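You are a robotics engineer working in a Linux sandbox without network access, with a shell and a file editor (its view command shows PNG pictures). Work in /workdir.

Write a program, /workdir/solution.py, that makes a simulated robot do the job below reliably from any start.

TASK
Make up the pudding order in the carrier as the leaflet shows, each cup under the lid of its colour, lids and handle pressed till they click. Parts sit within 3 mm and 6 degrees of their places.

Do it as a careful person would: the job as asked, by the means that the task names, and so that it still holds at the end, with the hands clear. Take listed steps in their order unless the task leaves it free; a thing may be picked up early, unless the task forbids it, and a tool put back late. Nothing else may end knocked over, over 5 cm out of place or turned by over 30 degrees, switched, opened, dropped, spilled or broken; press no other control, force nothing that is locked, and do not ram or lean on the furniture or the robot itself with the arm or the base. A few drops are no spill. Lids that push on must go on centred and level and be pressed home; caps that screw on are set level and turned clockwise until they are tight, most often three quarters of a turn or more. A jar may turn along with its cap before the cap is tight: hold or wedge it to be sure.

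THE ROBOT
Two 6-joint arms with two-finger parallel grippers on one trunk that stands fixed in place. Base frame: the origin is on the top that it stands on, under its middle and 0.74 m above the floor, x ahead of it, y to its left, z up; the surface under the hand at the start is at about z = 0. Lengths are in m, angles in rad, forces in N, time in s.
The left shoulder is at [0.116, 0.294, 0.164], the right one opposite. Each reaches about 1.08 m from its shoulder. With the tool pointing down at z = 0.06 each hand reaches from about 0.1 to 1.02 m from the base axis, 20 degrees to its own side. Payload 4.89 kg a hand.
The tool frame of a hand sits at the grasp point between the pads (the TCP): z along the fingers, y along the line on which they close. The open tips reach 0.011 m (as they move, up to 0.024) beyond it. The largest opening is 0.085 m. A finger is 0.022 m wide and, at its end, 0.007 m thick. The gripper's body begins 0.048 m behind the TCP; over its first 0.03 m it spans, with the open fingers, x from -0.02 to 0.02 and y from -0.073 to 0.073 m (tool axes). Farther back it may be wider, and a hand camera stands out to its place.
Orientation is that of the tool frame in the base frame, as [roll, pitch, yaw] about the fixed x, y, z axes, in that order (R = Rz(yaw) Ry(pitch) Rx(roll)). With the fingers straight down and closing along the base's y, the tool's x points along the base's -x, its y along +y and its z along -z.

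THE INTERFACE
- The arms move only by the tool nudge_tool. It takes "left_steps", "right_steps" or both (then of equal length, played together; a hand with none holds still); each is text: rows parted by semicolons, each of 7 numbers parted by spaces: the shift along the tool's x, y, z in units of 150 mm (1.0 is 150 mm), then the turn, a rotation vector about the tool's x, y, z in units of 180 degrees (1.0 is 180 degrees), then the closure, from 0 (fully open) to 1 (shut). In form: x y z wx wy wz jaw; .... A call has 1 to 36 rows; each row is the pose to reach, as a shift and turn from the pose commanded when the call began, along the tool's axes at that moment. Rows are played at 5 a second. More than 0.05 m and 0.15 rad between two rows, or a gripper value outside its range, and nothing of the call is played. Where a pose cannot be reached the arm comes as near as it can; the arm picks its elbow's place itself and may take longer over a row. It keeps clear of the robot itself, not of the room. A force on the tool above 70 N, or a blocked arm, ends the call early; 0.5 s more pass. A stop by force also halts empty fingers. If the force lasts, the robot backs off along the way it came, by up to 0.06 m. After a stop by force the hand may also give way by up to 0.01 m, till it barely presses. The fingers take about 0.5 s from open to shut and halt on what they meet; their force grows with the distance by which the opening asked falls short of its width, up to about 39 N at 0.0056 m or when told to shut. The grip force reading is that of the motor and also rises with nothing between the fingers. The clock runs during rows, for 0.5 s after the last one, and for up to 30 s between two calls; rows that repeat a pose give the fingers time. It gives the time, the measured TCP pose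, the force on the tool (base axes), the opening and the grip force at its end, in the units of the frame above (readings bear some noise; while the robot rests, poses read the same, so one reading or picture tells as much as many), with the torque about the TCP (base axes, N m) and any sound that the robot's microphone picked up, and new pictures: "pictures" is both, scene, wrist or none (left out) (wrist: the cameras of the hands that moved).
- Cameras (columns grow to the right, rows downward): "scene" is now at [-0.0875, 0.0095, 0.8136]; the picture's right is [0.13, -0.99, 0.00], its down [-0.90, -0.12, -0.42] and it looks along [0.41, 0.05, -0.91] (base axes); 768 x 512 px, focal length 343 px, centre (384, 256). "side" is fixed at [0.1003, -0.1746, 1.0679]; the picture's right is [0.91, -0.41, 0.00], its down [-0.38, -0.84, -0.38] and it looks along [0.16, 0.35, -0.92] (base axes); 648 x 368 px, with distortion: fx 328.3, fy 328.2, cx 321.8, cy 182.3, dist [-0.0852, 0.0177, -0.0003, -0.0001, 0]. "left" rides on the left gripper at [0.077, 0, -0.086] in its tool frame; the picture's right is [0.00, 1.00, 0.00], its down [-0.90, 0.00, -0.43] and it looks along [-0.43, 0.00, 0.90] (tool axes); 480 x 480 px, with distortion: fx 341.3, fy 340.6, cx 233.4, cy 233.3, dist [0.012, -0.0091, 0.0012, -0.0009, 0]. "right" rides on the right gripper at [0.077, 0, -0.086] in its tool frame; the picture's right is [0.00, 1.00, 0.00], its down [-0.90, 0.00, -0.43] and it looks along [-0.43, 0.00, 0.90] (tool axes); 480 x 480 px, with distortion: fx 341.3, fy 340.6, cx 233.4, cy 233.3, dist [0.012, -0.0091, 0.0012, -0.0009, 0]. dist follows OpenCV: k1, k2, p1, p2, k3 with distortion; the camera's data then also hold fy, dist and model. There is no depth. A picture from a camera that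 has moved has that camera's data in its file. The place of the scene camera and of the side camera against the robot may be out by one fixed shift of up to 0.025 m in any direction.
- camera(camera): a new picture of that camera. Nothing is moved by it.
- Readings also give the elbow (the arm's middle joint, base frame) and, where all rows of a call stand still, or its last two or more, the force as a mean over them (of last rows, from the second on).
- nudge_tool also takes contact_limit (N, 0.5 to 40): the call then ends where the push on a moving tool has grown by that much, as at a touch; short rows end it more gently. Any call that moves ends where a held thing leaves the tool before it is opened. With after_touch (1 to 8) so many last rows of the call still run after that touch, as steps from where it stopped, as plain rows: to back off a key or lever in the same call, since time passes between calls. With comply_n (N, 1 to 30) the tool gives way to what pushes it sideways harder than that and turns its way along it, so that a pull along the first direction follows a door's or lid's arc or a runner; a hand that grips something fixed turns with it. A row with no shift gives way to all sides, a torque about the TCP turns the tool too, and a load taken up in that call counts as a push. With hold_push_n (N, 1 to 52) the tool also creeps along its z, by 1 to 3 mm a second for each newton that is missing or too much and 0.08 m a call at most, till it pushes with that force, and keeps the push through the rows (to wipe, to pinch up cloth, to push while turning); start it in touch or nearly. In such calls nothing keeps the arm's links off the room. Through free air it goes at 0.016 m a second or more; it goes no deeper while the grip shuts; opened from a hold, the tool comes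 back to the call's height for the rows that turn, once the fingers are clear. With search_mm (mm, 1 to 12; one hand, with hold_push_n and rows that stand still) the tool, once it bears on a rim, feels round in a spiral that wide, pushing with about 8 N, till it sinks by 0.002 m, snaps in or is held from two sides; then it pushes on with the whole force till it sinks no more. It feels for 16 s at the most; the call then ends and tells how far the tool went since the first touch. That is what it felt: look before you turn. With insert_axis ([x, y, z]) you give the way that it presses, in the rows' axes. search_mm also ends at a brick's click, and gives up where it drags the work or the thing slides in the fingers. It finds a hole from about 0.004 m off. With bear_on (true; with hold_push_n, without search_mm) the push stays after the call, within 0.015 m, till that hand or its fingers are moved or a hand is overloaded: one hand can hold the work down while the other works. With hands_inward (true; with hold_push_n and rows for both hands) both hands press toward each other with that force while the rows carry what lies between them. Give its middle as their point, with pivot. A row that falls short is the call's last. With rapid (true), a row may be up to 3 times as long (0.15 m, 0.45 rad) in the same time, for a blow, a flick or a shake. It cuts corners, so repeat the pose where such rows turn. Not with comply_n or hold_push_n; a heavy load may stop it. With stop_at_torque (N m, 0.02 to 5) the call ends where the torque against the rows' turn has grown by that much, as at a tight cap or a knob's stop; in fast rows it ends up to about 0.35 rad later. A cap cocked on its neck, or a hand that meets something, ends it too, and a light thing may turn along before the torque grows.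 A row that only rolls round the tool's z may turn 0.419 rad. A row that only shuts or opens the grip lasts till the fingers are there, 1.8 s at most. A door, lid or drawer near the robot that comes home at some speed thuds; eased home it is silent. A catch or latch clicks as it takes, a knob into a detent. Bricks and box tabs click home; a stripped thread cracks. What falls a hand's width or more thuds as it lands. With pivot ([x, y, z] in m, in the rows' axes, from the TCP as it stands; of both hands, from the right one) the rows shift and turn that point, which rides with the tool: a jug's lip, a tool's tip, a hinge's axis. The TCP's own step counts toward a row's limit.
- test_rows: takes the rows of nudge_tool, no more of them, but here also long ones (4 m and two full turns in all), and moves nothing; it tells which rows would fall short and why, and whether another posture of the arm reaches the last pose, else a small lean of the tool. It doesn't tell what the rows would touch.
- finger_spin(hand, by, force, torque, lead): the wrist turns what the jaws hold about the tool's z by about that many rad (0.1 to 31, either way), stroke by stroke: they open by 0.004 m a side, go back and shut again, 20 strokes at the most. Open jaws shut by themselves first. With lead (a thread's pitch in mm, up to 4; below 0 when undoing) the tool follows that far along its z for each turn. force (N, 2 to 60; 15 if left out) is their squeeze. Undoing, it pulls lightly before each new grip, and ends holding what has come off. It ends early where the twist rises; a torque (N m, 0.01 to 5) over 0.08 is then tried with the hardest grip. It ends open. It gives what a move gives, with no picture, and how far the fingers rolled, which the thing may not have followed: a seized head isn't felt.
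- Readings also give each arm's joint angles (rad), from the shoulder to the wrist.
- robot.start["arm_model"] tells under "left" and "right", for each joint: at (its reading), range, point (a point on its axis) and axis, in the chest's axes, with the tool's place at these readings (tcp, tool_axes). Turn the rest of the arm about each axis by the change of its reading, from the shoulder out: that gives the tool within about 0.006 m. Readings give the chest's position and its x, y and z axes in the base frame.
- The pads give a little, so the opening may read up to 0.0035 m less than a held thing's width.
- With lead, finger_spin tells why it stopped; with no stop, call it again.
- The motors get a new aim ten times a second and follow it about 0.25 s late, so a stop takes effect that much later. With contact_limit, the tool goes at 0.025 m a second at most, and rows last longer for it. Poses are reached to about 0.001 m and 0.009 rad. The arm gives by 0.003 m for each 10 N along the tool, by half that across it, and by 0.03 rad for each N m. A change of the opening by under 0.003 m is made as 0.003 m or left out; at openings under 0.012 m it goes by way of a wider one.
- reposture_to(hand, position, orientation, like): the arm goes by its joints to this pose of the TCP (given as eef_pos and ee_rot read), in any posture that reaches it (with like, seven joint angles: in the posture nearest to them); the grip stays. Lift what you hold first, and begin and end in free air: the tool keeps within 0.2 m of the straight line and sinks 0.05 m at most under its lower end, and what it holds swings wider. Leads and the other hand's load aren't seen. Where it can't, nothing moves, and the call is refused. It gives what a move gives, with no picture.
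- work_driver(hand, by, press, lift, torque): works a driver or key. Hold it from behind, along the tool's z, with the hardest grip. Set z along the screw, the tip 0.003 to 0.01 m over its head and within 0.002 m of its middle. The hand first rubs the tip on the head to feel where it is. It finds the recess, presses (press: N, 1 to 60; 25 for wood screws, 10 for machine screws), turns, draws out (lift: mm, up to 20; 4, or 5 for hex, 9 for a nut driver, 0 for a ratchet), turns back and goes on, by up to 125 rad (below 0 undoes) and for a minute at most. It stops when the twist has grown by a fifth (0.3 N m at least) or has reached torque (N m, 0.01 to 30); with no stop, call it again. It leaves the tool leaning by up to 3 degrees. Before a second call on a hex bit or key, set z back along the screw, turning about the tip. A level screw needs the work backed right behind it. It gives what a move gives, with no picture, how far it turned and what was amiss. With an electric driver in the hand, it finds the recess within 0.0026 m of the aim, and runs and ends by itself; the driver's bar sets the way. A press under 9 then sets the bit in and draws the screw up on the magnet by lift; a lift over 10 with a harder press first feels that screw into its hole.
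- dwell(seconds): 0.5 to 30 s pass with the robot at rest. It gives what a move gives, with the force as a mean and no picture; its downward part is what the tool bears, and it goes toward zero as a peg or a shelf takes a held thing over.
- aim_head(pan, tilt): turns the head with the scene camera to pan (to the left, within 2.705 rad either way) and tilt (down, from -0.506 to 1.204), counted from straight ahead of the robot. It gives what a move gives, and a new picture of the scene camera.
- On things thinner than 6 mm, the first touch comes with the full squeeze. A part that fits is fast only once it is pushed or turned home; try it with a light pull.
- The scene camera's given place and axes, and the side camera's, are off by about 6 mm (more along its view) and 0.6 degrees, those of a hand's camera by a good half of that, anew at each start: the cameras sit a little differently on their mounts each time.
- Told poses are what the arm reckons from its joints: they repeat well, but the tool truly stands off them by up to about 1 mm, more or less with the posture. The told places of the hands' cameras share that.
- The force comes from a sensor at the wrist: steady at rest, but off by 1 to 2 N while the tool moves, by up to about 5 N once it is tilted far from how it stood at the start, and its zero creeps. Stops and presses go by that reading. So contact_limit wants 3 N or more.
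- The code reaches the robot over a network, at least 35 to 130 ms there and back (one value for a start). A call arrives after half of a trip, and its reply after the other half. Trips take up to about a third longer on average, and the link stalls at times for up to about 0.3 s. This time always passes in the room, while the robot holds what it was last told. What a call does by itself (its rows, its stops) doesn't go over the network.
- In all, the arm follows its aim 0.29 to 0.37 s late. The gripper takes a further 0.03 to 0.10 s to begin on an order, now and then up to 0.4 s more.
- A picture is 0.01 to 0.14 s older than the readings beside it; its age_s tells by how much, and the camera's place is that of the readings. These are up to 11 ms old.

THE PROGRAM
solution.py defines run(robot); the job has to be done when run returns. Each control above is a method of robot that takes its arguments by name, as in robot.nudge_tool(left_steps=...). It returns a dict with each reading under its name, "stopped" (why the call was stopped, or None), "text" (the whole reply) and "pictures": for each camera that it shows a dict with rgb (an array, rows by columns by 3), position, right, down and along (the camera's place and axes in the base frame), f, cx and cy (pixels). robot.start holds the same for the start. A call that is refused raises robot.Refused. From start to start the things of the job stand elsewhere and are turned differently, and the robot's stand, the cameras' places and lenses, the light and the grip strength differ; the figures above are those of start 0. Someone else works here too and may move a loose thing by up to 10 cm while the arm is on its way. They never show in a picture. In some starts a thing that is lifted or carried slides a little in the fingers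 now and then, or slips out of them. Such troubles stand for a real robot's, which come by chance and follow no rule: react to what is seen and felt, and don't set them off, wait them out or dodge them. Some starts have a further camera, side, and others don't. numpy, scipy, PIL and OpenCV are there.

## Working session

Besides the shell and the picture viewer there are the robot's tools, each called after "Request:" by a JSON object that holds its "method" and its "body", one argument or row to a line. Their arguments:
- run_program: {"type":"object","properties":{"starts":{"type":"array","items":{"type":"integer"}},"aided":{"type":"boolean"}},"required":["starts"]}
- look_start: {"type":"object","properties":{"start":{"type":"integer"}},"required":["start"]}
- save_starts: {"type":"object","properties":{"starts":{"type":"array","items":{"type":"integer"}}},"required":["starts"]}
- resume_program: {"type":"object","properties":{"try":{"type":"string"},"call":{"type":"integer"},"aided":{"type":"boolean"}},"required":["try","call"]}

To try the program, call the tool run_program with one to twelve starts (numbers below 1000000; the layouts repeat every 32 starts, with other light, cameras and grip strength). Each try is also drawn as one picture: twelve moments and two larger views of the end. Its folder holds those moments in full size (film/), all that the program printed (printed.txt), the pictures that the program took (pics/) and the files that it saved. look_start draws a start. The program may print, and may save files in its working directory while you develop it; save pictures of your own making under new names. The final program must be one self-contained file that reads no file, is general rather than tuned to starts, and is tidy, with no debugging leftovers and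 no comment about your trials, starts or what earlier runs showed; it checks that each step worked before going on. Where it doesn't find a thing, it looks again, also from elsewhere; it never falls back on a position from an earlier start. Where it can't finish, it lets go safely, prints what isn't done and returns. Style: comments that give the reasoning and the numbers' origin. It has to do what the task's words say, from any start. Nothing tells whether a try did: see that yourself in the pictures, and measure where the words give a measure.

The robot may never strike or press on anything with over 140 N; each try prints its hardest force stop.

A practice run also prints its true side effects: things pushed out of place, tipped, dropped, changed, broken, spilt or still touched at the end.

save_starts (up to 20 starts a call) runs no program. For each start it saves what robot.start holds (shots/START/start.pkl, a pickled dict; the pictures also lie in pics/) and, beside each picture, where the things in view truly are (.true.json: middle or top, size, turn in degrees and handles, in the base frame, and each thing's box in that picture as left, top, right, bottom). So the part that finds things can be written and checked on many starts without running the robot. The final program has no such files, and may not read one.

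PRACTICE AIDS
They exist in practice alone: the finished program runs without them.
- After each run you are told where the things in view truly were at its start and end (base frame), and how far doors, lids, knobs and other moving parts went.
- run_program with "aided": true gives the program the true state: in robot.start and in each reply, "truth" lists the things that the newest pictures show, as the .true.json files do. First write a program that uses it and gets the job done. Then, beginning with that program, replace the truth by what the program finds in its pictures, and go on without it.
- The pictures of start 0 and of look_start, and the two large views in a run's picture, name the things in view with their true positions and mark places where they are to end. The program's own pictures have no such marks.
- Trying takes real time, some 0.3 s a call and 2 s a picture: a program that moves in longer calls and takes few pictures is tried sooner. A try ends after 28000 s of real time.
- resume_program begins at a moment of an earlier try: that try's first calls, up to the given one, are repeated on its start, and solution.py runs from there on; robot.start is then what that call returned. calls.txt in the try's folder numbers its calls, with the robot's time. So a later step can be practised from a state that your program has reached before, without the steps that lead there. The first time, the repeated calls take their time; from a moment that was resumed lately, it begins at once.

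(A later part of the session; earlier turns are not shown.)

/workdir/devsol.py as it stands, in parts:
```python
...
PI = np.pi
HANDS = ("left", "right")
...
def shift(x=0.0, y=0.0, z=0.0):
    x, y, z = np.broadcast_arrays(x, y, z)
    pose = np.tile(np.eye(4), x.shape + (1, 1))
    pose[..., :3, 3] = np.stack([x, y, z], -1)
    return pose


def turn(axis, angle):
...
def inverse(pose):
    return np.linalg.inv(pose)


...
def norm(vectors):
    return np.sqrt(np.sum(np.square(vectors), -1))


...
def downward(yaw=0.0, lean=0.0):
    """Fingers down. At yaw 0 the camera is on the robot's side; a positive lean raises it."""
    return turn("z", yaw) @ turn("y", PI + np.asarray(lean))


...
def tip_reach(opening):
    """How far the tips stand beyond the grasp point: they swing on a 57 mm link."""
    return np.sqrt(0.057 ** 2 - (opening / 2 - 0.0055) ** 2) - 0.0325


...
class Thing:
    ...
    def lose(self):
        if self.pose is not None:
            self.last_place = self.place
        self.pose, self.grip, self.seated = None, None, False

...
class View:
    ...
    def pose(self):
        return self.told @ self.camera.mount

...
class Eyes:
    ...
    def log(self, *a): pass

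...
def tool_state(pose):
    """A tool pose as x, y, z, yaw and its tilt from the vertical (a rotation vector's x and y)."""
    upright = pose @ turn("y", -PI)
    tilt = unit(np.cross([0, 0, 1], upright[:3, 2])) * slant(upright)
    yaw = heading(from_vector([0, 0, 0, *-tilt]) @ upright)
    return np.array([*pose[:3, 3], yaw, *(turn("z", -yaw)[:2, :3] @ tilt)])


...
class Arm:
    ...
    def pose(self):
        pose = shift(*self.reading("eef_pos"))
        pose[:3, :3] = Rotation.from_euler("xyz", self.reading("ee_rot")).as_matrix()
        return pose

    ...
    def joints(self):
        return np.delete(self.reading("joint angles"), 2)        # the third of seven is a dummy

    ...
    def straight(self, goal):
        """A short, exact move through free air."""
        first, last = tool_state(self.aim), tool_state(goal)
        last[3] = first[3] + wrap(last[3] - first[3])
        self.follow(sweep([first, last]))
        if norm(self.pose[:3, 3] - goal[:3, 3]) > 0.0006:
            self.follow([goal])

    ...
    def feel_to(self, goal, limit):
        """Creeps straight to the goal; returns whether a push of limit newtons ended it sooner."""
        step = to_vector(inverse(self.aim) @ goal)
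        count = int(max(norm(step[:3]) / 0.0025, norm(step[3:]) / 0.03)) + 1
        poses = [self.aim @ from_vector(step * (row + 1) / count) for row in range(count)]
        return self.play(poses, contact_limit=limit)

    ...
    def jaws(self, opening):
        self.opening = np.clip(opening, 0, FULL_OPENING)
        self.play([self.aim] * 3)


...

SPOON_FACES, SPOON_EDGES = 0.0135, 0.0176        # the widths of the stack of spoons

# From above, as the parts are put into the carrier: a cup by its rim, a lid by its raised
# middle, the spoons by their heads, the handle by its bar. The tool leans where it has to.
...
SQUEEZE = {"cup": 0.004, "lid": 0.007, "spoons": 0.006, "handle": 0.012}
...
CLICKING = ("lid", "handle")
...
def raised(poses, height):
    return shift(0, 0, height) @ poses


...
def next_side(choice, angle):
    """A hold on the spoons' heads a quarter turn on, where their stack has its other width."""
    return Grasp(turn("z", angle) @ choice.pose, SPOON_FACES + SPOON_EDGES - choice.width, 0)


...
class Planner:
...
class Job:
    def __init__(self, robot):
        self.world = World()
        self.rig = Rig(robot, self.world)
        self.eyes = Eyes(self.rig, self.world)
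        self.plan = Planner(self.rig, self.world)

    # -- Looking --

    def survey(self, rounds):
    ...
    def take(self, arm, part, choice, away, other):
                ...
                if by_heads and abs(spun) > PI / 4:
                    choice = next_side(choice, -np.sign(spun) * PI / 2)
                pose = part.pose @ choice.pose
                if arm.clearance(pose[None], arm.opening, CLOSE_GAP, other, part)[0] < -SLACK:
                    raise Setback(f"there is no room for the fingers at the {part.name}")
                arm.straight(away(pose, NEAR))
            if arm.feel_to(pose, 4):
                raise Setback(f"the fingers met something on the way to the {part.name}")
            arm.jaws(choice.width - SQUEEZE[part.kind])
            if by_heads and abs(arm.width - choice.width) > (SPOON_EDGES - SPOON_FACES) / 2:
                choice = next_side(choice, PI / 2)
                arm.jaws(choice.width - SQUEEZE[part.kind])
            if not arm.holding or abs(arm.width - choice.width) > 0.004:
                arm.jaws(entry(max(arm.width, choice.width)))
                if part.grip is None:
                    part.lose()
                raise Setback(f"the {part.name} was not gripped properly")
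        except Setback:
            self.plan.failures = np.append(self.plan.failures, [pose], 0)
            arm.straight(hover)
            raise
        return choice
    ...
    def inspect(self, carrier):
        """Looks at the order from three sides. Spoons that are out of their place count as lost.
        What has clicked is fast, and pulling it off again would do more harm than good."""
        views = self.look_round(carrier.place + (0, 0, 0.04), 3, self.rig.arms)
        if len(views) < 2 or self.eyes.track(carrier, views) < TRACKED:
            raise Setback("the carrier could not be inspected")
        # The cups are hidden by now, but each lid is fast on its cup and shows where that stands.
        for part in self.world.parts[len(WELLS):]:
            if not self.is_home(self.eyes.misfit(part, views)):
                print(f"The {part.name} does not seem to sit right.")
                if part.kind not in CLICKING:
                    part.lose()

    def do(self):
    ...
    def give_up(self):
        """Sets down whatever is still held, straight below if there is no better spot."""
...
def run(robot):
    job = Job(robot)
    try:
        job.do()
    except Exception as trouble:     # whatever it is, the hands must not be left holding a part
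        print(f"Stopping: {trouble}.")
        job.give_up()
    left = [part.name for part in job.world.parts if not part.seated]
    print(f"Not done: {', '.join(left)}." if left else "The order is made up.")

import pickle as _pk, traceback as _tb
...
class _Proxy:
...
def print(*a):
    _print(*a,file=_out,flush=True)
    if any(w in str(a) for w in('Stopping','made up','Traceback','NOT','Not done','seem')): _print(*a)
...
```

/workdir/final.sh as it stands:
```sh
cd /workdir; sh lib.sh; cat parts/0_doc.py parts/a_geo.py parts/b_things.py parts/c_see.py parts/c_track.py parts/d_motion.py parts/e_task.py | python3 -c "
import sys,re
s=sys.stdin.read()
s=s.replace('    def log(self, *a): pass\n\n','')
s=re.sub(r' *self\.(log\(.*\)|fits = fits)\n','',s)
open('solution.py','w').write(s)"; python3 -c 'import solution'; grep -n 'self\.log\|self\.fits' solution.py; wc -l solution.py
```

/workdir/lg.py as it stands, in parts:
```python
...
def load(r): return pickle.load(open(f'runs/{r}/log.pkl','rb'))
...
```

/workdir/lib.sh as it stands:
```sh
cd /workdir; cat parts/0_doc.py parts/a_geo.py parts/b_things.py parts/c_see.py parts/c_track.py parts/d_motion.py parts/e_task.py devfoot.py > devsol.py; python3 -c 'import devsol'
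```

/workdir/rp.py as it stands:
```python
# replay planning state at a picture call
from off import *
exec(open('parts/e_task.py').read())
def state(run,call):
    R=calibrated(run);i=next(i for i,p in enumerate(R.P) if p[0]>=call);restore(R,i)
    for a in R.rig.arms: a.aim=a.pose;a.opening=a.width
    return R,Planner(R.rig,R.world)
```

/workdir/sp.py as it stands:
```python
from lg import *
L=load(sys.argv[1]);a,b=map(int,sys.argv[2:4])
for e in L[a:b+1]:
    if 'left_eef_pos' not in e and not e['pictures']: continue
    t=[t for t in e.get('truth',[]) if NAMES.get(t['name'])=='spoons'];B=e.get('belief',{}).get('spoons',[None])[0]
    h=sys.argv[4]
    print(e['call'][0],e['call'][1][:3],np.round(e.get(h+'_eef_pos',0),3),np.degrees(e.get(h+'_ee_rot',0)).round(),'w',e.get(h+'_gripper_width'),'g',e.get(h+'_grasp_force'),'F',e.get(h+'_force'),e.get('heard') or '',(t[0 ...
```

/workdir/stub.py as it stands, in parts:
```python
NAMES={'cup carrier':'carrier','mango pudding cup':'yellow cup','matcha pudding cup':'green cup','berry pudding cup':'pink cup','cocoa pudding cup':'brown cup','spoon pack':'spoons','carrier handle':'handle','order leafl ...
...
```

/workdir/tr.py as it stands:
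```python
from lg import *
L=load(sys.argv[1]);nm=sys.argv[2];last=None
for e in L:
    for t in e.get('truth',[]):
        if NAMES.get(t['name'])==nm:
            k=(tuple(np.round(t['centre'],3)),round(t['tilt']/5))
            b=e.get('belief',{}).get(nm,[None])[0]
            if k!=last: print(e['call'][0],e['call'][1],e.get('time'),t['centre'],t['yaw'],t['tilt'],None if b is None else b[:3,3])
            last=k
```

```bash
cd /workdir && python3 sp.py 027_start256 262 290 left | cut -c1-190; ls runs/027_start256/pics | grep png | tail -26 | tr '\n' ' '; grep -c camera runs/027_start256/calls.txt;  grep camera runs/027_start256/calls.txt | tail -24 | cut -d' ' -f1 | tr '\n' ' '
```

```text
262 nud [0.288 0.072 0.088] [180.  -0.  49.] w 0.0523 g 23.5 F [-2.1, 0.5, 15.1] snap ([0.195, 0.496, 0.044], -105.0, 0) 
263 nud [0.288 0.072 0.088] [180.  -0.  49.] w 0.0523 g 23.6 F [-0.1, 0.2, 4.2]  ([0.195, 0.496, 0.044], -105.0, 0) 
264 nud [0.288 0.072 0.088] [-180.    0.   49.] w 0.064 g 0.0 F [0.0, 0.6, 1.0]  ([0.195, 0.496, 0.044], -105.0, 0) 
265 nud [0.288 0.072 0.148] [-180.    0.   49.] w 0.064 g 0.0 F [0.1, 0.5, -0.2]  ([0.195, 0.496, 0.044], -105.0, 0) 
266 cam 0 0.0 w None g None F None  ([0.195, 0.496, 0.044], -105.0, 0) -2
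267 nud [0.237 0.494 0.183] [-180.  -23.  179.] w 0.03 g 0.0 F [-1.2, 0.3, 0.8]  ([0.195, 0.496, 0.044], -105.0, 0) 
268 cam 0 0.0 w None g None F None  ([0.195, 0.496, 0.044], -105.0, 0) -2
269 nud [0.214 0.492 0.125] [-180.  -23.  165.] w 0.03 g 0.1 F [-1.0, 0.9, 1.5]  ([0.195, 0.496, 0.044], -105.0, 0) 
270 cam 0 0.0 w None g None F None  ([0.195, 0.496, 0.044], -105.0, 0) -15
271 nud [0.212 0.49  0.126] [180. -23. 164.] w 0.03 g 0.1 F [-0.9, 1.3, 1.1]  ([0.195, 0.496, 0.044], -105.0, 0) 
272 nud [0.212 0.491 0.125] [-180.  -23.  164.] w 0.03 g 0.0 F [-1.1, 1.2, 1.5]  ([0.195, 0.496, 0.044], -105.0, 0) 
273 nud [0.2   0.494 0.093] [180. -23. 164.] w 0.03 g 0.0 F [-0.9, 1.2, 1.6]  ([0.195, 0.496, 0.044], -105.0, 0) 
274 nud [0.2   0.494 0.093] [180. -23. 164.] w 0.0144 g 21.5 F [-1.0, 1.2, 1.6] crack ([0.195, 0.496, 0.044], -105.0, 0) 
275 nud [0.236 0.483 0.183] [180. -23. 164.] w 0.0144 g 21.2 F [-1.1, 1.1, 0.7]  ([0.231, 0.486, 0.134], -105.0, 0) 
276 nud [0.264 0.118 0.183] [180. -23.  79.] w 0.0144 g 21.9 F [0.7, 2.1, 1.2]  ([0.265, 0.123, 0.135], 170.0, 1) 
277 cam 0 0.0 w None g None F None  ([0.265, 0.123, 0.135], 170.0, 1) -101
278 nud [0.265 0.117 0.145] [180. -23.  79.] w 0.0144 g 22.0 F [0.9, 1.5, 1.5]  ([0.267, 0.123, 0.096], 170.0, 0) 
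279 nud [0.264 0.116 0.145] [-180.  -23.   80.] w 0.0144 g 21.6 F [0.9, 1.5, 1.7]  ([0.266, 0.122, 0.096], 170.0, 0) 
280 cam 0 0.0 w None g None F None  ([0.266, 0.122, 0.096], 170.0, 0) -100
281 nud [0.265 0.118 0.146] [-180.  -23.   79.] w 0.0144 g 21.4 F [0.7, 1.5, 1.3]  ([0.266, 0.123, 0.097], 170.0, 1) 
282 nud [0.264 0.118 0.146] [-180.  -23.   79.] w 0.0144 g 21.8 F [0.9, 1.6, 1.3]  ([0.266, 0.123, 0.097], 170.0, 1) 
283 nud [0.265 0.118 0.098] [-180.  -23.   79.] w 0.0144 g 21.6 F [1.1, 1.9, 1.7]  ([0.266, 0.123, 0.049], 170.0, 0) 
284 nud [0.265 0.118 0.097] [-180.  -23.   79.] w 0.0144 g 21.6 F [0.5, 1.7, 5.1]  ([0.266, 0.123, 0.048], 170.0, 0) 
285 nud [0.265 0.118 0.097] [-180.  -23.   79.] w 0.0144 g 21.1 F [1.3, 2.1, 1.9]  ([0.266, 0.123, 0.048], 170.0, 0) 
286 nud [0.265 0.118 0.097] [-180.  -23.   79.] w 0.0265 g 0.1 F [1.1, 1.9, 1.9]  ([0.266, 0.123, 0.048], 170.0, 0) 
287 nud [0.264 0.118 0.183] [-180.  -23.   79.] w 0.0265 g 0.1 F [1.2, 1.7, 0.8]  ([0.266, 0.123, 0.048], 170.0, 0) 
288 cam 0 0.0 w None g None F None  ([0.266, 0.123, 0.048], 170.0, 0) -100
289 nud [0.448 0.628 0.421] [-180.   -0. -134.] w 0.0265 g 0.0 F [0.0, 0.7, 0.7]  ([0.266, 0.123, 0.048], 170.0, 0) 
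290 nud [0.448 0.628 0.421] [-180.    0. -134.] w 0.0265 g 0.0 F [-0.1, 0.5, 0.4]  ([0.266, 0.123, 0.048], 170.0, 0) 
279_right.png 282_right.png 287_left.png 290_left.png 297_left.png 299_left.png 309_left.png 311_left.png 313_left.png 320_left.png 324_left.png 332_left.png 337_right.png 340_right.png 347_left.png 348_right.png 351_left.png 352_right.png 360_right.png 361_left.png 364_left.png 367_left.png 380_left.png 382_left.png 386_right.png 391_left.png 90
245 248 255 257 266 268 270 277 280 288 292 295 302 303 306 307 314 315 318 321 333 335 339 343 
```

```bash
cd /workdir && cat > sp2.py <<'E'
from lg import *
import glob
from scipy.spatial.transform import Rotation as Ro
rows=[]
for f in sorted(glob.glob('runs/0[012]*/log.pkl')):
    L=pickle.load(open(f,'rb'));prev=None;B=None
    for i,e in enumerate(L):
        b=e.get('belief',{}).get('spoons',[None])[0]
        if b is not None: B=b
        if 'left_eef_pos' not in e: continue
        if 'crack' in str(e.get('heard')): print('CRACK',f,i)
        t=[t for t in e.get('truth',[]) if NAMES.get(t['name'])=='spoons']
        if t: T=t[0]
        for h in HANDS:
            if prev and 'truth' in e and prev[h+'_grasp_force']<3<e[h+'_grasp_force'] and .008<e[h+'_gripper_width']<.021 and T['tilt']<10:
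                p=np.array(e[h+'_eef_pos'])
                if np.linalg.norm(p-T['centre']-np.array([0,0,.04]))>.03: continue
                R=Ro.from_euler('xyz',e[h+'_ee_rot']).as_matrix();cl=np.degrees(np.arctan2(R[1,1],R[0,1]))
                rel=abs((cl-T['yaw']+90)%180-90);be=abs((np.degrees(np.arctan2(B[1,0],B[0,0]))-T['yaw']+90)%180-90) if B is not None else -1
                cups=[x[h+'_grasp_force'] for x in L if 'left_eef_pos' in x and .012<x[h+'_gripper_width']<.017]
                rows.append((rel<45,f[5:17],i,h[0],'lean',round(np.degrees(np.arccos(-R[2,2]))),'belief off',round(be),'open',prev[h+'_gripper_width'],'w',e[h+'_gripper_width'],'g',e[h+'_grasp_force'],e.get('heard') or ''))
        prev=e
for r in sorted(rows):
    if r[0]: print('EDGES',*r[1:])
F=[r for r in rows if not r[0]];print('faces',len(F),'w',np.percentile([r[11] for r in F],[0,50,100]),'g',np.percentile([r[13] for r in F],[0,50,100]),'belief off >45:',sum(r[7]>45 for r in F))
E
python3 sp2.py | cut -c1-130; python3 - <<'E'
from PIL import Image,ImageDraw
M=Image.new('RGB',(1440,720))
for i,f in enumerate(['311_left','313_left']):
    im=Image.open(f'/workdir/runs/027_start256/pics/{f}.png').convert('RGB').crop((114,110,354,350)).resize((720,720),Image.LANCZOS);ImageDraw.Draw(im).text((5,5),f,fill=(255,255,0));M.paste(im,(i*720,0))
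M.save('/workdir/v/s256.png')
E
```

```text
Traceback (most recent call last):
  File "/workdir/sp2.py", line 8, in <module>
    b=e.get('belief',{}).get('spoons',[None])[0]
      ^^^^^
AttributeError: 'list' object has no attribute 'get'
```

View /workdir/v/s256.png

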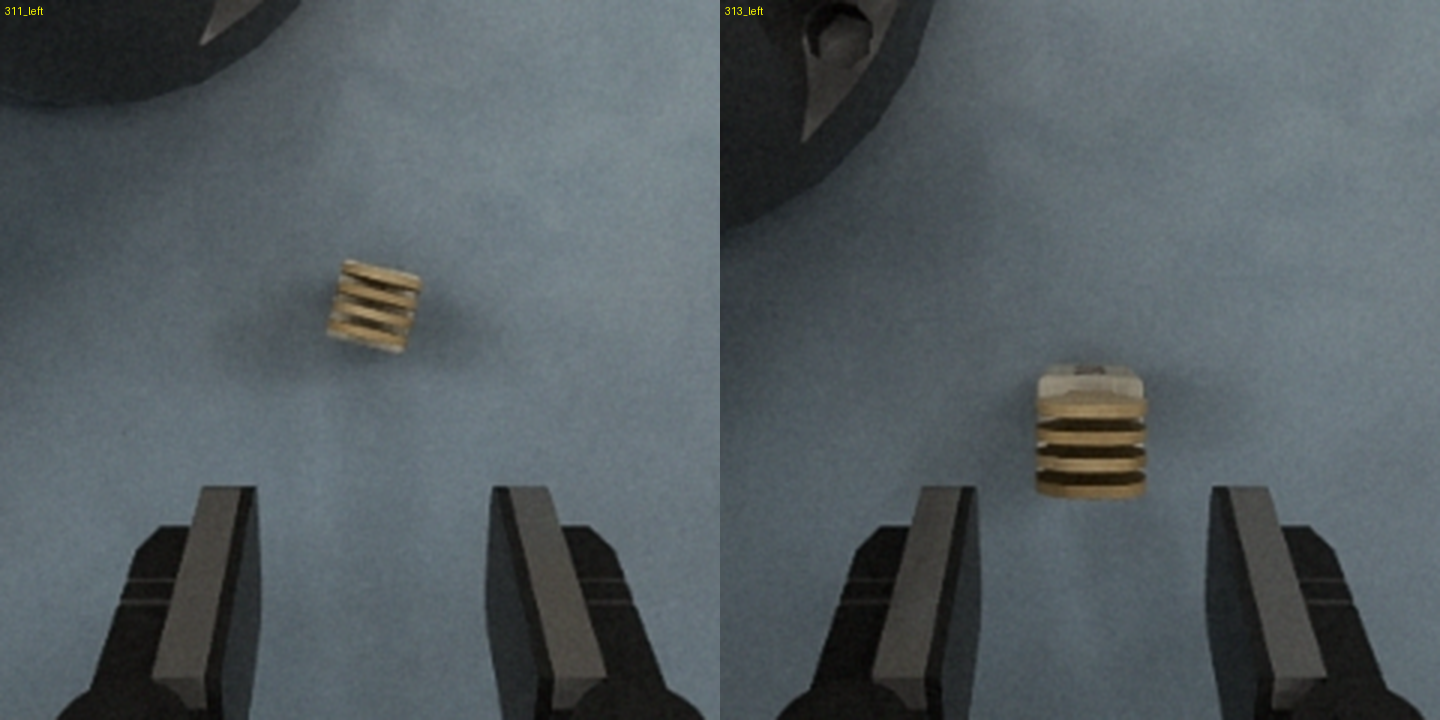

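```bash
cd /workdir && sed -i "s/    L=pickle.load(open(f,'rb'));prev=None;B=None/    L=pickle.load(open(f,'rb'));prev=None;B=None\n    if not isinstance(L,list) or not L or not isinstance(L[0],dict): continue/" sp2.py && python3 sp2.py 2>&1 | cut -c1-130; cat lg.py; cat gaps.py | head -30
```

```text
CRACK runs/027_start256/log.pkl 274
EDGES 009_start2/l 158 l lean 0 belief off 0 open 0.0315 w 0.0177 g 30.3 
EDGES 009_start3/l 164 l lean 0 belief off 0 open 0.0319 w 0.0175 g 35.4 
EDGES 010_start0/l 181 l lean 23 belief off 0 open 0.0316 w 0.0163 g 29.7 
EDGES 010_start1/l 190 l lean 34 belief off 0 open 0.0321 w 0.0171 g 24.6 
EDGES 010_start4/l 201 l lean 0 belief off 0 open 0.032 w 0.0156 g 25.6 
EDGES 010_start5/l 190 l lean 0 belief off 0 open 0.032 w 0.0165 g 23.0 
EDGES 011_start32/ 257 l lean 23 belief off 0 open 0.0347 w 0.0172 g 21.4 
EDGES 011_start33/ 251 l lean 34 belief off 0 open 0.0348 w 0.0176 g 20.6 
EDGES 011_start37/ 262 l lean 0 belief off 0 open 0.0348 w 0.0168 g 22.9 
EDGES 011_start38/ 273 r lean 0 belief off 0 open 0.0344 w 0.017 g 24.4 
EDGES 011_start39/ 260 r lean 11 belief off 0 open 0.0351 w 0.0176 g 24.0 
EDGES 011_start40/ 258 l lean 12 belief off 0 open 0.0348 w 0.0177 g 22.4 
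EDGES 011_start45/ 255 r lean 0 belief off 0 open 0.0347 w 0.0172 g 19.1 
EDGES 011_start47/ 283 l lean 0 belief off 0 open 0.0348 w 0.0177 g 19.1 
EDGES 011_start54/ 261 r lean 0 belief off 0 open 0.0348 w 0.0168 g 24.3 
EDGES 011_start60/ 236 l lean 0 belief off 0 open 0.0353 w 0.0172 g 19.5 
EDGES 011_start62/ 248 l lean 0 belief off 0 open 0.0344 w 0.0176 g 21.6 
EDGES 012_start68/ 247 r lean 0 belief off 0 open 0.0352 w 0.0176 g 21.1 
EDGES 013_start64/ 299 l lean 23 belief off 0 open 0.0354 w 0.0173 g 21.0 
EDGES 013_start65/ 259 l lean 34 belief off 89 open 0.03 w 0.0175 g 27.5 
EDGES 013_start69/ 371 l lean 0 belief off 0 open 0.0348 w 0.0166 g 21.3 
EDGES 013_start71/ 301 r lean 12 belief off 0 open 0.0353 w 0.0173 g 20.1 
EDGES 013_start76/ 280 l lean 0 belief off 2 open 0.0344 w 0.0164 g 22.8 
EDGES 013_start77/ 270 r lean 0 belief off 1 open 0.0353 w 0.0175 g 19.9 
EDGES 013_start84/ 281 r lean 0 belief off 1 open 0.0344 w 0.0176 g 25.3 
EDGES 013_start94/ 357 l lean 0 belief off 1 open 0.0353 w 0.017 g 21.8 
EDGES 014_start100 300 r lean 0 belief off 76 open 0.0308 w 0.0165 g 26.6 
EDGES 014_start98/ 277 l lean 0 belief off 80 open 0.0307 w 0.0173 g 36.1 
EDGES 014_start99/ 347 l lean 12 belief off 0 open 0.0347 w 0.0177 g 28.1 
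EDGES 015_start128 247 l lean 23 belief off 88 open 0.0311 w 0.0176 g 18.1 
EDGES 015_start129 293 l lean 46 belief off 2 open 0.0345 w 0.0177 g 25.5 
EDGES 015_start133 255 l lean 0 belief off 5 open 0.0307 w 0.0168 g 19.2 
EDGES 015_start135 266 r lean 11 belief off 17 open 0.0299 w 0.018 g 16.4 
EDGES 015_start140 250 l lean 0 belief off 84 open 0.0299 w 0.0176 g 20.0 
EDGES 015_start141 237 r lean 0 belief off 0 open 0.0352 w 0.0175 g 20.5 
EDGES 015_start142 284 r lean 0 belief off 82 open 0.0304 w 0.0176 g 18.8 
EDGES 018_start143 307 l lean 0 belief off 1 open 0.0304 w 0.0166 g 21.3 
EDGES 018_start167 361 r lean 12 belief off 6 open 0.0352 w 0.0173 g 22.4 
EDGES 019_start195 252 l lean 11 belief off 2 open 0.0344 w 0.0173 g 24.0 
EDGES 019_start202 236 l lean 0 belief off 84 open 0.0304 w 0.0175 g 22.0 
EDGES 019_start203 346 l lean 0 belief off 1 open 0.0308 w 0.0176 g 17.0 
EDGES 019_start208 239 l lean 0 belief off 84 open 0.0308 w 0.0175 g 24.7 
EDGES 019_start209 280 r lean 0 belief off 1 open 0.0343 w 0.0172 g 22.2 
EDGES 019_start210 235 l lean 0 belief off 1 open 0.0308 w 0.0172 g 22.6 
EDGES 019_start211 244 r lean 0 belief off 10 open 0.03 w 0.0176 g 25.3 
EDGES 020_start213 378 r lean 0 belief off 86 open 0.0308 w 0.0175 g 34.2 
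EDGES 020_start217 398 l lean 0 belief off 84 open 0.0309 w 0.0177 g 21.9 
EDGES 020_start217 475 r lean 1 belief off 90 open 0.0303 w 0.0173 g 30.8 
EDGES 020_start218 462 l lean 0 belief off 8 open 0.0308 w 0.0175 g 18.6 
EDGES 020_start219 310 r lean 0 belief off 1 open 0.0308 w 0.0176 g 19.8 
EDGES 027_start246 296 r lean 0 belief off 81 open 0.0309 w 0.0176 g 18.5 
EDGES 027_start256 274 l lean 23 belief off 90 open 0.03 w 0.0144 g 21.5 crack
EDGES 027_start271 241 l lean 0 belief off 6 open 0.0307 w 0.0177 g 15.6 
faces 25 w [0.012 0.014 0.014] g [ 5.3 20.4 32. ] belief off >45: 7
import pickle,sys,numpy as np
exec(open('parts/a_geo.py').read());exec(open('parts/b_things.py').read());exec(open('parts/d_motion.py').read());exec(open('stub.py').read())
np.set_printoptions(precision=3,suppress=True,linewidth=220)
def load(r): return pickle.load(open(f'runs/{r}/log.pkl','rb'))
def pose(e,h):
    T=shift(*e[h+'_eef_pos']);T[:3,:3]=Rotation.from_euler('xyz',e[h+'_ee_rot']).as_matrix();return T
if __name__=='__main__':
    L=load(sys.argv[1])
    for e in L[int(sys.argv[2]):int(sys.argv[3])+1]:
        if 'left_eef_pos' in e:
            print(e['call'][0],e['call'][1][:6],'t%.0f'%e['time'],*[f"{h[0]} {tool_state(pose(e,h))} w{e[h+'_gripper_width']*1000:.0f}"+(f" q{np.delete(e[h+'_joint angles'],2)}" if len(sys.argv)>4 and sys.argv[4]==h[0] else '') for h in HANDS],(e.get('stopped') or '')[:0])
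def pictures(r):
    """log entries with pictures: (call, cam, picture dict with rgb file, entry, last reading)"""
    import glob,os
    L=load(r);files=sorted(glob.glob(f'runs/{r}/pics/*.png'),key=lambda f:int(os.path.basename(f).split('_')[0]));out=[];last=None
    for e in L:
        if 'left_eef_pos' in e: last=e
        for c,p in e['pictures'].items():
            f=next(f for f in files if f.endswith('_'+c+'.png'));files.remove(f)
            out.append((e['call'][0],c,dict(p,file=f),e,last))
    return out
from rp import *
np.set_printoptions(precision=4,suppress=True,linewidth=220)
def names(R,a,other,ignore=None):
    return ['joint','own5','own0','own1','own2','own3','post0','post1','post2','pole']+(['o%d'%i for i in range(9)]+['ohand'])*bool(other)+[t.name for t in R.world.known() if t is not ignore and t is not a.load]+['room']
def show(R,a,pose,opening,gap,other,ignore=None):
    g=a.gaps(pose[None],opening,gap,other,ignore)[:,0];n=names(R,a,other,ignore);print([(n[i],round(g[i]*1000,1)) for i in np.argsort(g)[:4]])
def at(run,pic,call):
    R,P=state(run,pic);R.rig.reply=load(run)[call]
    for a in R.rig.arms:a.aim=a.pose
    return R,P
```

```bash
cd /workdir && cat > e5.py <<'E'

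def run(robot):
    p=_Proxy(robot);j=Job(p);a=j.rig.arms[0]
    a.opening=.03
    home=a.aim
    def series(ws):
        for w in ws:
            a.jaws(w);r=j.rig.reply;print('ask',w,'width',a.width,'g',r['left_grasp_force'],r.get('heard'),r['left_force'])
            if r.get('heard'): return True
            a.jaws(.03)
    # faces first: turn a quarter about the pack's axis
    c=shift(.195,.496,0)
    a.straight(raised(home,.04));q=c@turn('z',-PI/2)@inverse(c)@home
    q=shift(*(q[:3,3]))@downward(tool_state(q)[3]);q[:2,3]=(.195,.496);q[2,3]=.079+tip_reach(.0135)-.009
    a.straight(raised(q,.04));a.feel_to(q,4);print('faces')
    if series((.0115,.0095,.0075,.0035,0)): return
    a.straight(raised(q,.04));a.straight(raised(home,.04));a.feel_to(home,4);print('edges')
    series((.0156,.0146,.0136,.0126,.0116,.0106,.0095,.0085,.0075,.0075,.005,0))
E
cat devsol.py e5.py > solution.py
```

```text
(no output)
```

Request:
{"method": "resume_program", "body": {
  "try": "027_start256",
  "call": 273
}}

```text
start 256: the program crashed; ended at 542 s after 3 calls; force stops 0; side effects: none; picture: runs/028_start256/film.png
truly, at the start (base frame, m): cup carrier middle [0.342, 0.109, 0.015], turned -101.0 degrees; mango pudding cup middle [0.227, 0.289, 0.03], turned -114.0 degrees; matcha pudding cup middle [0.21, 0.386, 0.03], turned -25.0 degrees; berry pudding cup middle [0.396, 0.391, 0.03], turned 23.0 degrees; cocoa pudding cup middle [0.416, 0.282, 0.03], turned -80.0 degrees; spoon pack middle [0.195, 0.496, 0.044], turned -105.0 degrees; yellow pudding lid middle [0.136, 0.049, 0.008], turned 157.0 degrees; green pudding lid middle [0.282, -0.085, 0.008], turned -108.0 degrees; pink pudding lid middle [0.166, -0.083, 0.008], turned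 -124.0 degrees; brown pudding lid middle [0.15, -0.288, 0.008], turned 41.0 degrees; carrier handle middle [0.413, -0.156, 0.011], turned 179.0 degrees; order leaflet middle [0.603, 0.113, 0.133], turned -82.0 degrees
truly, at the end (base frame, m): cup carrier middle [0.343, 0.109, 0.015], turned -101.0 degrees; mango pudding cup middle [0.397, 0.146, 0.034], turned -146.0 degrees; matcha pudding cup middle [0.379, 0.055, 0.034], turned 165.0 degrees; berry pudding cup middle [0.305, 0.164, 0.034], turned 117.0 degrees; cocoa pudding cup middle [0.289, 0.073, 0.034], turned 143.0 degrees; spoon pack middle [0.195, 0.496, 0.044], turned -105.0 degrees; yellow pudding lid middle [0.397, 0.146, 0.068], turned -159.0 degrees; green pudding lid middle [0.379, 0.055, 0.068], turned -93.0 degrees; pink pudding lid middle [0.305, 0.164, 0.068], turned -64.0 degrees; brown pudding lid middle [0.289, 0.073, 0.068], turned -18.0 degrees; carrier handle middle [0.413, -0.156, 0.011], turned 179.0 degrees
Traceback (most recent call last):
  File "solution.py", line 1982, in run
    a.straight(raised(q,.04));a.feel_to(q,4);print('faces')
    ~~~~~~~~~~^^^^^^^^^^^^^^^
  File "solution.py", line 1198, in straight
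    self.follow(sweep([first, last]))
    ~~~~~~~~~~~^^^^^^^^^^^^^^^^^^^^^^
  File "solution.py", line 1191, in follow
    if self.play([*poses, poses[-1]]):
       ~~~~~~~~~^^^^^^^^^^^^^^^^^^^^^
  File "solution.py", line 1185, in play
    raise Blocked(f"the {self.hand} arm fell short of a pose")
<run_path>.Blocked: the left arm fell short of a pose
```

```bash
cd /workdir && cp old/solution_final_c7b.py solution.py; cat runs/028_start256/notes.txt | cut -c1-200 | head -30
```

```text
   [call 3 t 541.8 heard None | None ["row 5 (row 5: the arm would meet the robot's body; short by 0.0 m and 0.105 rad)"] ]
```

```bash
cd /workdir && cat > e5.py <<'E'

def run(robot):
    p=_Proxy(robot);j=Job(p);a=min(j.rig.arms,key=lambda a:a.pose[2,3])
    a.opening=.03
    home=a.aim
    def series(ws):
        for w in ws:
            a.jaws(w);r=j.rig.reply;print('ask',w,'width',a.width,'g',r[a.hand+'_grasp_force'],r.get('heard'),r[a.hand+'_force'])
            if r.get('heard'): return True
            a.jaws(.03)
    if home[2,2]<-.99:
        q=home@turn('z',PI/2*(1 if a.joints[5]*a.kinematics.side<0 else -1))
        a.straight(raised(home,.03));a.straight(raised(q,.03));a.feel_to(q,4);print('faces')
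        if series((.0115,.0095,.0075,.0035,0,0)): return
        a.straight(raised(q,.03));a.straight(raised(home,.03));a.feel_to(home,4)
    print('edges')
    series((.0156,.0146,.0136,.0126,.0116,.0106,.0095,.0085,.0075,.0075,.005,0))
E
cat devsol.py e5.py > solution.py
```

```text
(no output)
```

Request:
{"method": "resume_program", "body": {
  "try": "027_start256",
  "call": 273
}}

```text
start 256: the program ran to its end; ended at 571 s after 21 calls; force stops 0; side effects: pu spoons broken; pu spoons is still touched; picture: runs/029_start256/film.png
truly, at the start (base frame, m): cup carrier middle [0.342, 0.109, 0.015], turned -101.0 degrees; mango pudding cup middle [0.227, 0.289, 0.03], turned -114.0 degrees; matcha pudding cup middle [0.21, 0.386, 0.03], turned -25.0 degrees; berry pudding cup middle [0.396, 0.391, 0.03], turned 23.0 degrees; cocoa pudding cup middle [0.416, 0.282, 0.03], turned -80.0 degrees; spoon pack middle [0.195, 0.496, 0.044], turned -105.0 degrees; yellow pudding lid middle [0.136, 0.049, 0.008], turned 157.0 degrees; green pudding lid middle [0.282, -0.085, 0.008], turned -108.0 degrees; pink pudding lid middle [0.166, -0.083, 0.008], turned -124.0 degrees; brown pudding lid middle [0.15, -0.288, 0.008], turned 41.0 degrees; carrier handle middle [0.413, -0.156, 0.011], turned 179.0 degrees; order leaflet middle [0.603, 0.113, 0.133], turned -82.0 degrees
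truly, at the end (base frame, m): cup carrier middle [0.343, 0.109, 0.015], turned -101.0 degrees; mango pudding cup middle [0.397, 0.146, 0.034], turned -146.0 degrees; matcha pudding cup middle [0.379, 0.055, 0.034], turned 165.0 degrees; berry pudding cup middle [0.305, 0.164, 0.034], turned 117.0 degrees; cocoa pudding cup middle [0.289, 0.073, 0.034], turned 143.0 degrees; spoon pack middle [0.195, 0.497, 0.044], turned -106.0 degrees; yellow pudding lid middle [0.397, 0.146, 0.068], turned -159.0 degrees; green pudding lid middle [0.379, 0.055, 0.068], turned -93.0 degrees; pink pudding lid middle [0.305, 0.164, 0.068], turned -64.0 degrees; brown pudding lid middle [0.289, 0.073, 0.068], turned -18.0 degrees; carrier handle middle [0.413, -0.156, 0.011], turned 179.0 degrees
```

Request:
{"method": "resume_program", "body": {
  "try": "014_start98",
  "call": 276
}}

```text
start 98: the program ran to its end; ended at 609 s after 43 calls; force stops 0; side effects: none; picture: runs/030_start98/film.png
truly, at the start (base frame, m): cup carrier middle [0.182, 0.102, 0.015], turned -10.0 degrees; mango pudding cup middle [0.245, 0.543, 0.03], turned 83.0 degrees; matcha pudding cup middle [0.432, 0.24, 0.03], turned -42.0 degrees; berry pudding cup middle [0.44, 0.089, 0.03], turned 84.0 degrees; cocoa pudding cup middle [0.061, 0.267, 0.03], turned -147.0 degrees; spoon pack middle [0.428, 0.365, 0.044], turned -115.0 degrees; yellow pudding lid middle [0.364, -0.157, 0.008], turned 110.0 degrees; green pudding lid middle [0.255, -0.06, 0.008], turned 90.0 degrees; pink pudding lid middle [0.217, -0.201, 0.008], turned -172.0 degrees; brown pudding lid middle [0.358, -0.004, 0.008], turned 164.0 degrees; carrier handle middle [0.249, -0.314, 0.011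], turned -93.0 degrees; order leaflet middle [0.652, 0.088, 0.133], turned -93.0 degrees; handle holder middle [0.31, -0.265, 0.01], turned 90.0 degrees
truly, at the end (base frame, m): cup carrier middle [0.182, 0.102, 0.015], turned -10.0 degrees; matcha pudding cup middle [0.235, 0.141, 0.034], turned -37.0 degrees; berry pudding cup middle [0.129, 0.065, 0.034], turned -15.0 degrees; cocoa pudding cup middle [0.219, 0.05, 0.034], turned 119.0 degrees; spoon pack middle [0.428, 0.364, 0.044], turned -120.0 degrees; yellow pudding lid middle [0.145, 0.156, 0.068], turned -147.0 degrees; green pudding lid middle [0.235, 0.141, 0.068], turned 104.0 degrees; pink pudding lid middle [0.129, 0.065, 0.068], turned 94.0 degrees; brown pudding lid middle [0.219, 0.05, 0.068], turned 166.0 degrees; carrier handle middle [0.249, -0.314, 0.011], turned -93.0 degrees; order leaflet middle [0.652, 0.088, 0.133], turned -93.0 degrees
```

```bash
cd /workdir && cp old/solution_final_c7b.py solution.py; cat runs/029_*/notes.txt runs/030_*/notes.txt | cut -c1-200 | head -50
```

```text
edges
ask 0.0156 width 0.0175 g 7.7 None [-0.7, 1.2, 2.0]
ask 0.0146 width 0.0175 g 10.9 None [-0.9, 1.1, 1.9]
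ask 0.0136 width 0.0175 g 14.3 None [-0.8, 1.2, 1.6]
ask 0.0126 width 0.0175 g 18.1 None [-0.9, 1.1, 1.7]
ask 0.0116 width 0.0175 g 19.0 None [-0.9, 1.2, 1.2]
ask 0.0106 width 0.0168 g 22.1 None [-0.8, 1.1, 1.5]
ask 0.0095 width 0.0164 g 23.3 None [-0.8, 1.2, 1.2]
ask 0.0085 width 0.0164 g 24.9 None [-0.7, 1.1, 1.2]
ask 0.0075 width 0.0152 g 23.7 None [-0.7, 1.6, 1.3]
ask 0.0075 width 0.0152 g 23.1 None [-0.8, 1.3, 1.4]
   [call 21 t 570.8 heard crack | None [] ]
ask 0.005 width 0.014 g 33.9 crack [-0.8, 1.3, 1.3]
faces
ask 0.0115 width 0.0141 g 7.3 None [0.9, 0.2, 0.2]
ask 0.0095 width 0.0136 g 17.7 None [0.9, 0.0, 0.5]
ask 0.0075 width 0.0136 g 26.4 None [0.5, 0.2, 0.3]
ask 0.0035 width 0.0131 g 38.2 None [0.9, 0.0, 0.3]
ask 0 width 0.0125 g 44.9 None [1.0, -0.3, 0.5]
ask 0 width 0.0125 g 45.1 None [1.1, 0.0, 0.2]
edges
ask 0.0156 width 0.0176 g 7.5 None [0.6, 0.2, 0.3]
ask 0.0146 width 0.0176 g 8.7 None [0.7, 0.3, 0.3]
ask 0.0136 width 0.0176 g 17.0 None [1.0, -0.1, 0.1]
ask 0.0126 width 0.0176 g 21.5 None [0.9, 0.1, -0.3]
ask 0.0116 width 0.0176 g 26.3 None [0.8, 0.4, 0.2]
ask 0.0106 width 0.0176 g 26.7 None [0.6, 0.3, 0.1]
ask 0.0095 width 0.0176 g 33.6 None [0.5, 0.0, 0.6]
ask 0.0085 width 0.0173 g 35.0 None [0.7, 0.1, 0.2]
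ask 0.0075 width 0.0173 g 35.2 None [0.7, -0.1, 0.3]
ask 0.0075 width 0.0173 g 35.7 None [0.8, 0.2, 0.6]
ask 0.005 width 0.0163 g 41.5 None [1.2, 0.0, -0.2]
ask 0 width 0.016 g 44.6 None [1.1, 0.0, -0.3]
```

```bash
cd /workdir && python3 - <<'E'
p='parts/e_task.py';s=open(p).read()
def rep(a,b):
    global s
    assert s.count(a)==1,a
    s=s.replace(a,b)
rep('''SPOON_FACES, SPOON_EDGES = 0.0135, 0.0176        # the widths of the stack of spoons
''','''SPOON_FACES, SPOON_EDGES = 0.0135, 0.0176        # the widths of the stack of spoons
SPOON_TOUCH = 0.015                              # an opening that only its edges reach, and lightly
''')
rep('''            arm.jaws(choice.width - SQUEEZE[part.kind])
            if by_heads and abs(arm.width - choice.width) > (SPOON_EDGES - SPOON_FACES) / 2:
                choice = next_side(choice, PI / 2)
                arm.jaws(choice.width - SQUEEZE[part.kind])
            if not arm.holding or abs(arm.width - choice.width) > 0.004:
''','''            if by_heads:
                # Only a touch at first: squeezed as far as the faces need, the edges could crack.
                arm.jaws(SPOON_TOUCH)
                if arm.holding != (choice.width > SPOON_TOUCH):
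                    choice = next_side(choice, PI / 2)
            arm.jaws(choice.width - SQUEEZE[part.kind])
            if "crack" in str(self.rig.reply.get("heard")):
                self.faults.append(f"the {part.name} has cracked")
            if not arm.holding or abs(arm.width - choice.width) > (0.0025 if by_heads else 0.004):
''')
rep('''        self.plan = Planner(self.rig, self.world)

''','''        self.plan = Planner(self.rig, self.world)
        self.faults = []         # what is amiss and cannot be put right

''')
rep('''                print(f"The {part.name} does not seem to sit right.")
                if part.kind not in CLICKING:
                    part.lose()
''','''                if part.kind in CLICKING:
                    self.faults.append(f"the {part.name} does not seem to sit right")
                else:
                    part.lose()
''')
rep('''        print(f"Stopping: {trouble}.")
        job.give_up()
    left = [part.name for part in job.world.parts if not part.seated]
    print(f"Not done: {', '.join(left)}." if left else "The order is made up.")
''','''        job.faults.append(str(trouble))
        job.give_up()
    faults = job.faults + [f"the {part.name} is not in its place" for part in job.world.parts if not part.seated]
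    print(f"Not done: {'; '.join(faults)}." if faults else "The order is made up.")
''')
open(p,'w').write(s)
E
grep -n "Job.__new__\|def _\?init\|jaws\|SQUEEZE" fake2.py fuzz.py | head; sh lib.sh && (cat devsol.py; echo; echo 'LINK_GAP=0.019') > solution.py && python3 -c 'import solution'
```

```text
fake2.py:22:                if abs(o-old)>1e-4: s.st[h+'_gripper_width']=o+(SQUEEZE[s.part.kind] if o<old and len(R)==3 and abs(R[:,:6]).max()<1e-4 else 0)
```

Request:
{"method": "run_program", "body": {
  "starts": [256,242],
  "aided": true
}}

```text
start 256: the program ran to its end; ended at 668 s after 337 calls; force stops 0; side effects: none; picture: runs/031_start256/film.png
truly, at the start (base frame, m): cup carrier middle [0.342, 0.109, 0.015], turned -101.0 degrees; mango pudding cup middle [0.227, 0.289, 0.03], turned -114.0 degrees; matcha pudding cup middle [0.21, 0.386, 0.03], turned -25.0 degrees; berry pudding cup middle [0.396, 0.391, 0.03], turned 23.0 degrees; cocoa pudding cup middle [0.416, 0.282, 0.03], turned -80.0 degrees; spoon pack middle [0.195, 0.496, 0.044], turned -105.0 degrees; yellow pudding lid middle [0.136, 0.049, 0.008], turned 157.0 degrees; green pudding lid middle [0.282, -0.085, 0.008], turned -108.0 degrees; pink pudding lid middle [0.166, -0.083, 0.008], turned -124.0 degrees; brown pudding lid middle [0.15, -0.288, 0.008], turned 41.0 degrees; carrier handle middle [0.413, -0.156, 0.011], turned 179.0 degrees; order leaflet middle [0.603, 0.113, 0.133], turned -82.0 degrees
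truly, at the end (base frame, m): cup carrier middle [0.341, 0.109, 0.015], turned -101.0 degrees; mango pudding cup middle [0.395, 0.145, 0.034], turned -146.0 degrees; matcha pudding cup middle [0.379, 0.055, 0.034], turned 170.0 degrees; berry pudding cup middle [0.305, 0.162, 0.034], turned 101.0 degrees; cocoa pudding cup middle [0.288, 0.071, 0.034], turned 151.0 degrees; spoon pack middle [0.265, 0.122, 0.048], turned 79.0 degrees; yellow pudding lid middle [0.395, 0.145, 0.068], turned -143.0 degrees; green pudding lid middle [0.379, 0.055, 0.068], turned -90.0 degrees; pink pudding lid middle [0.305, 0.162, 0.068], turned -71.0 degrees; brown pudding lid middle [0.288, 0.071, 0.068], turned -32.0 degrees; carrier handle middle [0.341, 0.109, 0.064], turned -100.0 degrees
The order is made up.

start 242: the program ran to its end; ended at 872 s after 425 calls; force stops 0; side effects: none; picture: runs/031_start242/film.png
truly, at the start (base frame, m): cup carrier middle [0.297, 0.144, 0.015], turned 93.0 degrees; mango pudding cup middle [0.496, 0.445, 0.03], turned -131.0 degrees; matcha pudding cup middle [0.231, 0.301, 0.03], turned 62.0 degrees; berry pudding cup middle [0.341, 0.363, 0.03], turned -143.0 degrees; cocoa pudding cup middle [0.457, 0.312, 0.03], turned -180.0 degrees; spoon pack middle [0.395, 0.479, 0.044], turned -98.0 degrees; yellow pudding lid middle [0.456, -0.12, 0.008], turned 81.0 degrees; green pudding lid middle [0.356, -0.081, 0.008], turned 84.0 degrees; pink pudding lid middle [0.113, 0.031, 0.008], turned -61.0 degrees; brown pudding lid middle [0.196, -0.07, 0.008], turned 94.0 degrees; carrier handle middle [0.305, -0.362, 0.011], turned 67.0 degrees; order leaflet middle [0.646, 0.024, 0.133], turned -85.0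 degrees; handle holder middle [0.31, -0.265, 0.01], turned 90.0 degrees
truly, at the end (base frame, m): cup carrier middle [0.297, 0.144, 0.015], turned 93.0 degrees; mango pudding cup middle [0.253, 0.095, 0.034], turned 97.0 degrees; matcha pudding cup middle [0.249, 0.186, 0.034], turned 126.0 degrees; berry pudding cup middle [0.346, 0.1, 0.034], turned -175.0 degrees; cocoa pudding cup middle [0.34, 0.191, 0.034], turned -145.0 degrees; spoon pack middle [0.374, 0.147, 0.048], turned -86.0 degrees; yellow pudding lid middle [0.253, 0.095, 0.068], turned -89.0 degrees; green pudding lid middle [0.249, 0.186, 0.068], turned -179.0 degrees; pink pudding lid middle [0.346, 0.1, 0.068], turned -75.0 degrees; brown pudding lid middle [0.34, 0.191, 0.068], turned -172.0 degrees; carrier handle middle [0.297, 0.144, 0.064], turned -87.0 degrees
The order is made up.
```

```bash
cd /workdir && sh final.sh; for d in runs/031_*; do echo == $d; grep -h 'would meet\|crack\|Trying\|Not done' $d/notes.txt | sed 's/heard None | None//' | cut -c1-140; done; python3 tr.py 031_start256 spoons | head -3; python3 tr.py 031_start242 spoons | head -30
```

```text
1932 solution.py
== runs/031_start242
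Trying again: the pink cup slipped out of the right hand.
Trying again: the handle slipped out of the right hand.
   [call 342 t 684.0  ['row 1 (row 1: the arm would meet the other arm; short by 0.008 m and 0.035 rad)'] ]
Trying again: the left arm fell short of a pose.
== runs/031_start256
Trying again: the pink cup is not where it was.
0 start 0.0 [0.195, 0.496, 0.044] -105.0 0 None
262 nudge_tool 507.3 [0.232, 0.487, 0.134] -105.0 1 None
263 nudge_tool 512.8 [0.263, 0.165, 0.135] 100.0 1 None
0 start 0.0 [0.395, 0.479, 0.044] -98.0 0 None
268 nudge_tool 521.5 [0.395, 0.479, 0.134] -99.0 0 None
269 nudge_tool 522.7 [0.397, 0.479, 0.134] -99.0 0 None
270 nudge_tool 526.4 [0.374, 0.148, 0.133] -86.0 0 None
272 nudge_tool 528.5 [0.374, 0.148, 0.096] -87.0 0 None
273 nudge_tool 529.6 [0.373, 0.148, 0.095] -87.0 0 None
275 nudge_tool 531.4 [0.375, 0.149, 0.096] -87.0 0 None
276 nudge_tool 532.5 [0.374, 0.148, 0.096] -86.0 0 None
277 nudge_tool 537.1 [0.374, 0.148, 0.048] -86.0 0 None
411 nudge_tool 838.4 [0.374, 0.147, 0.048] -86.0 0 None
```

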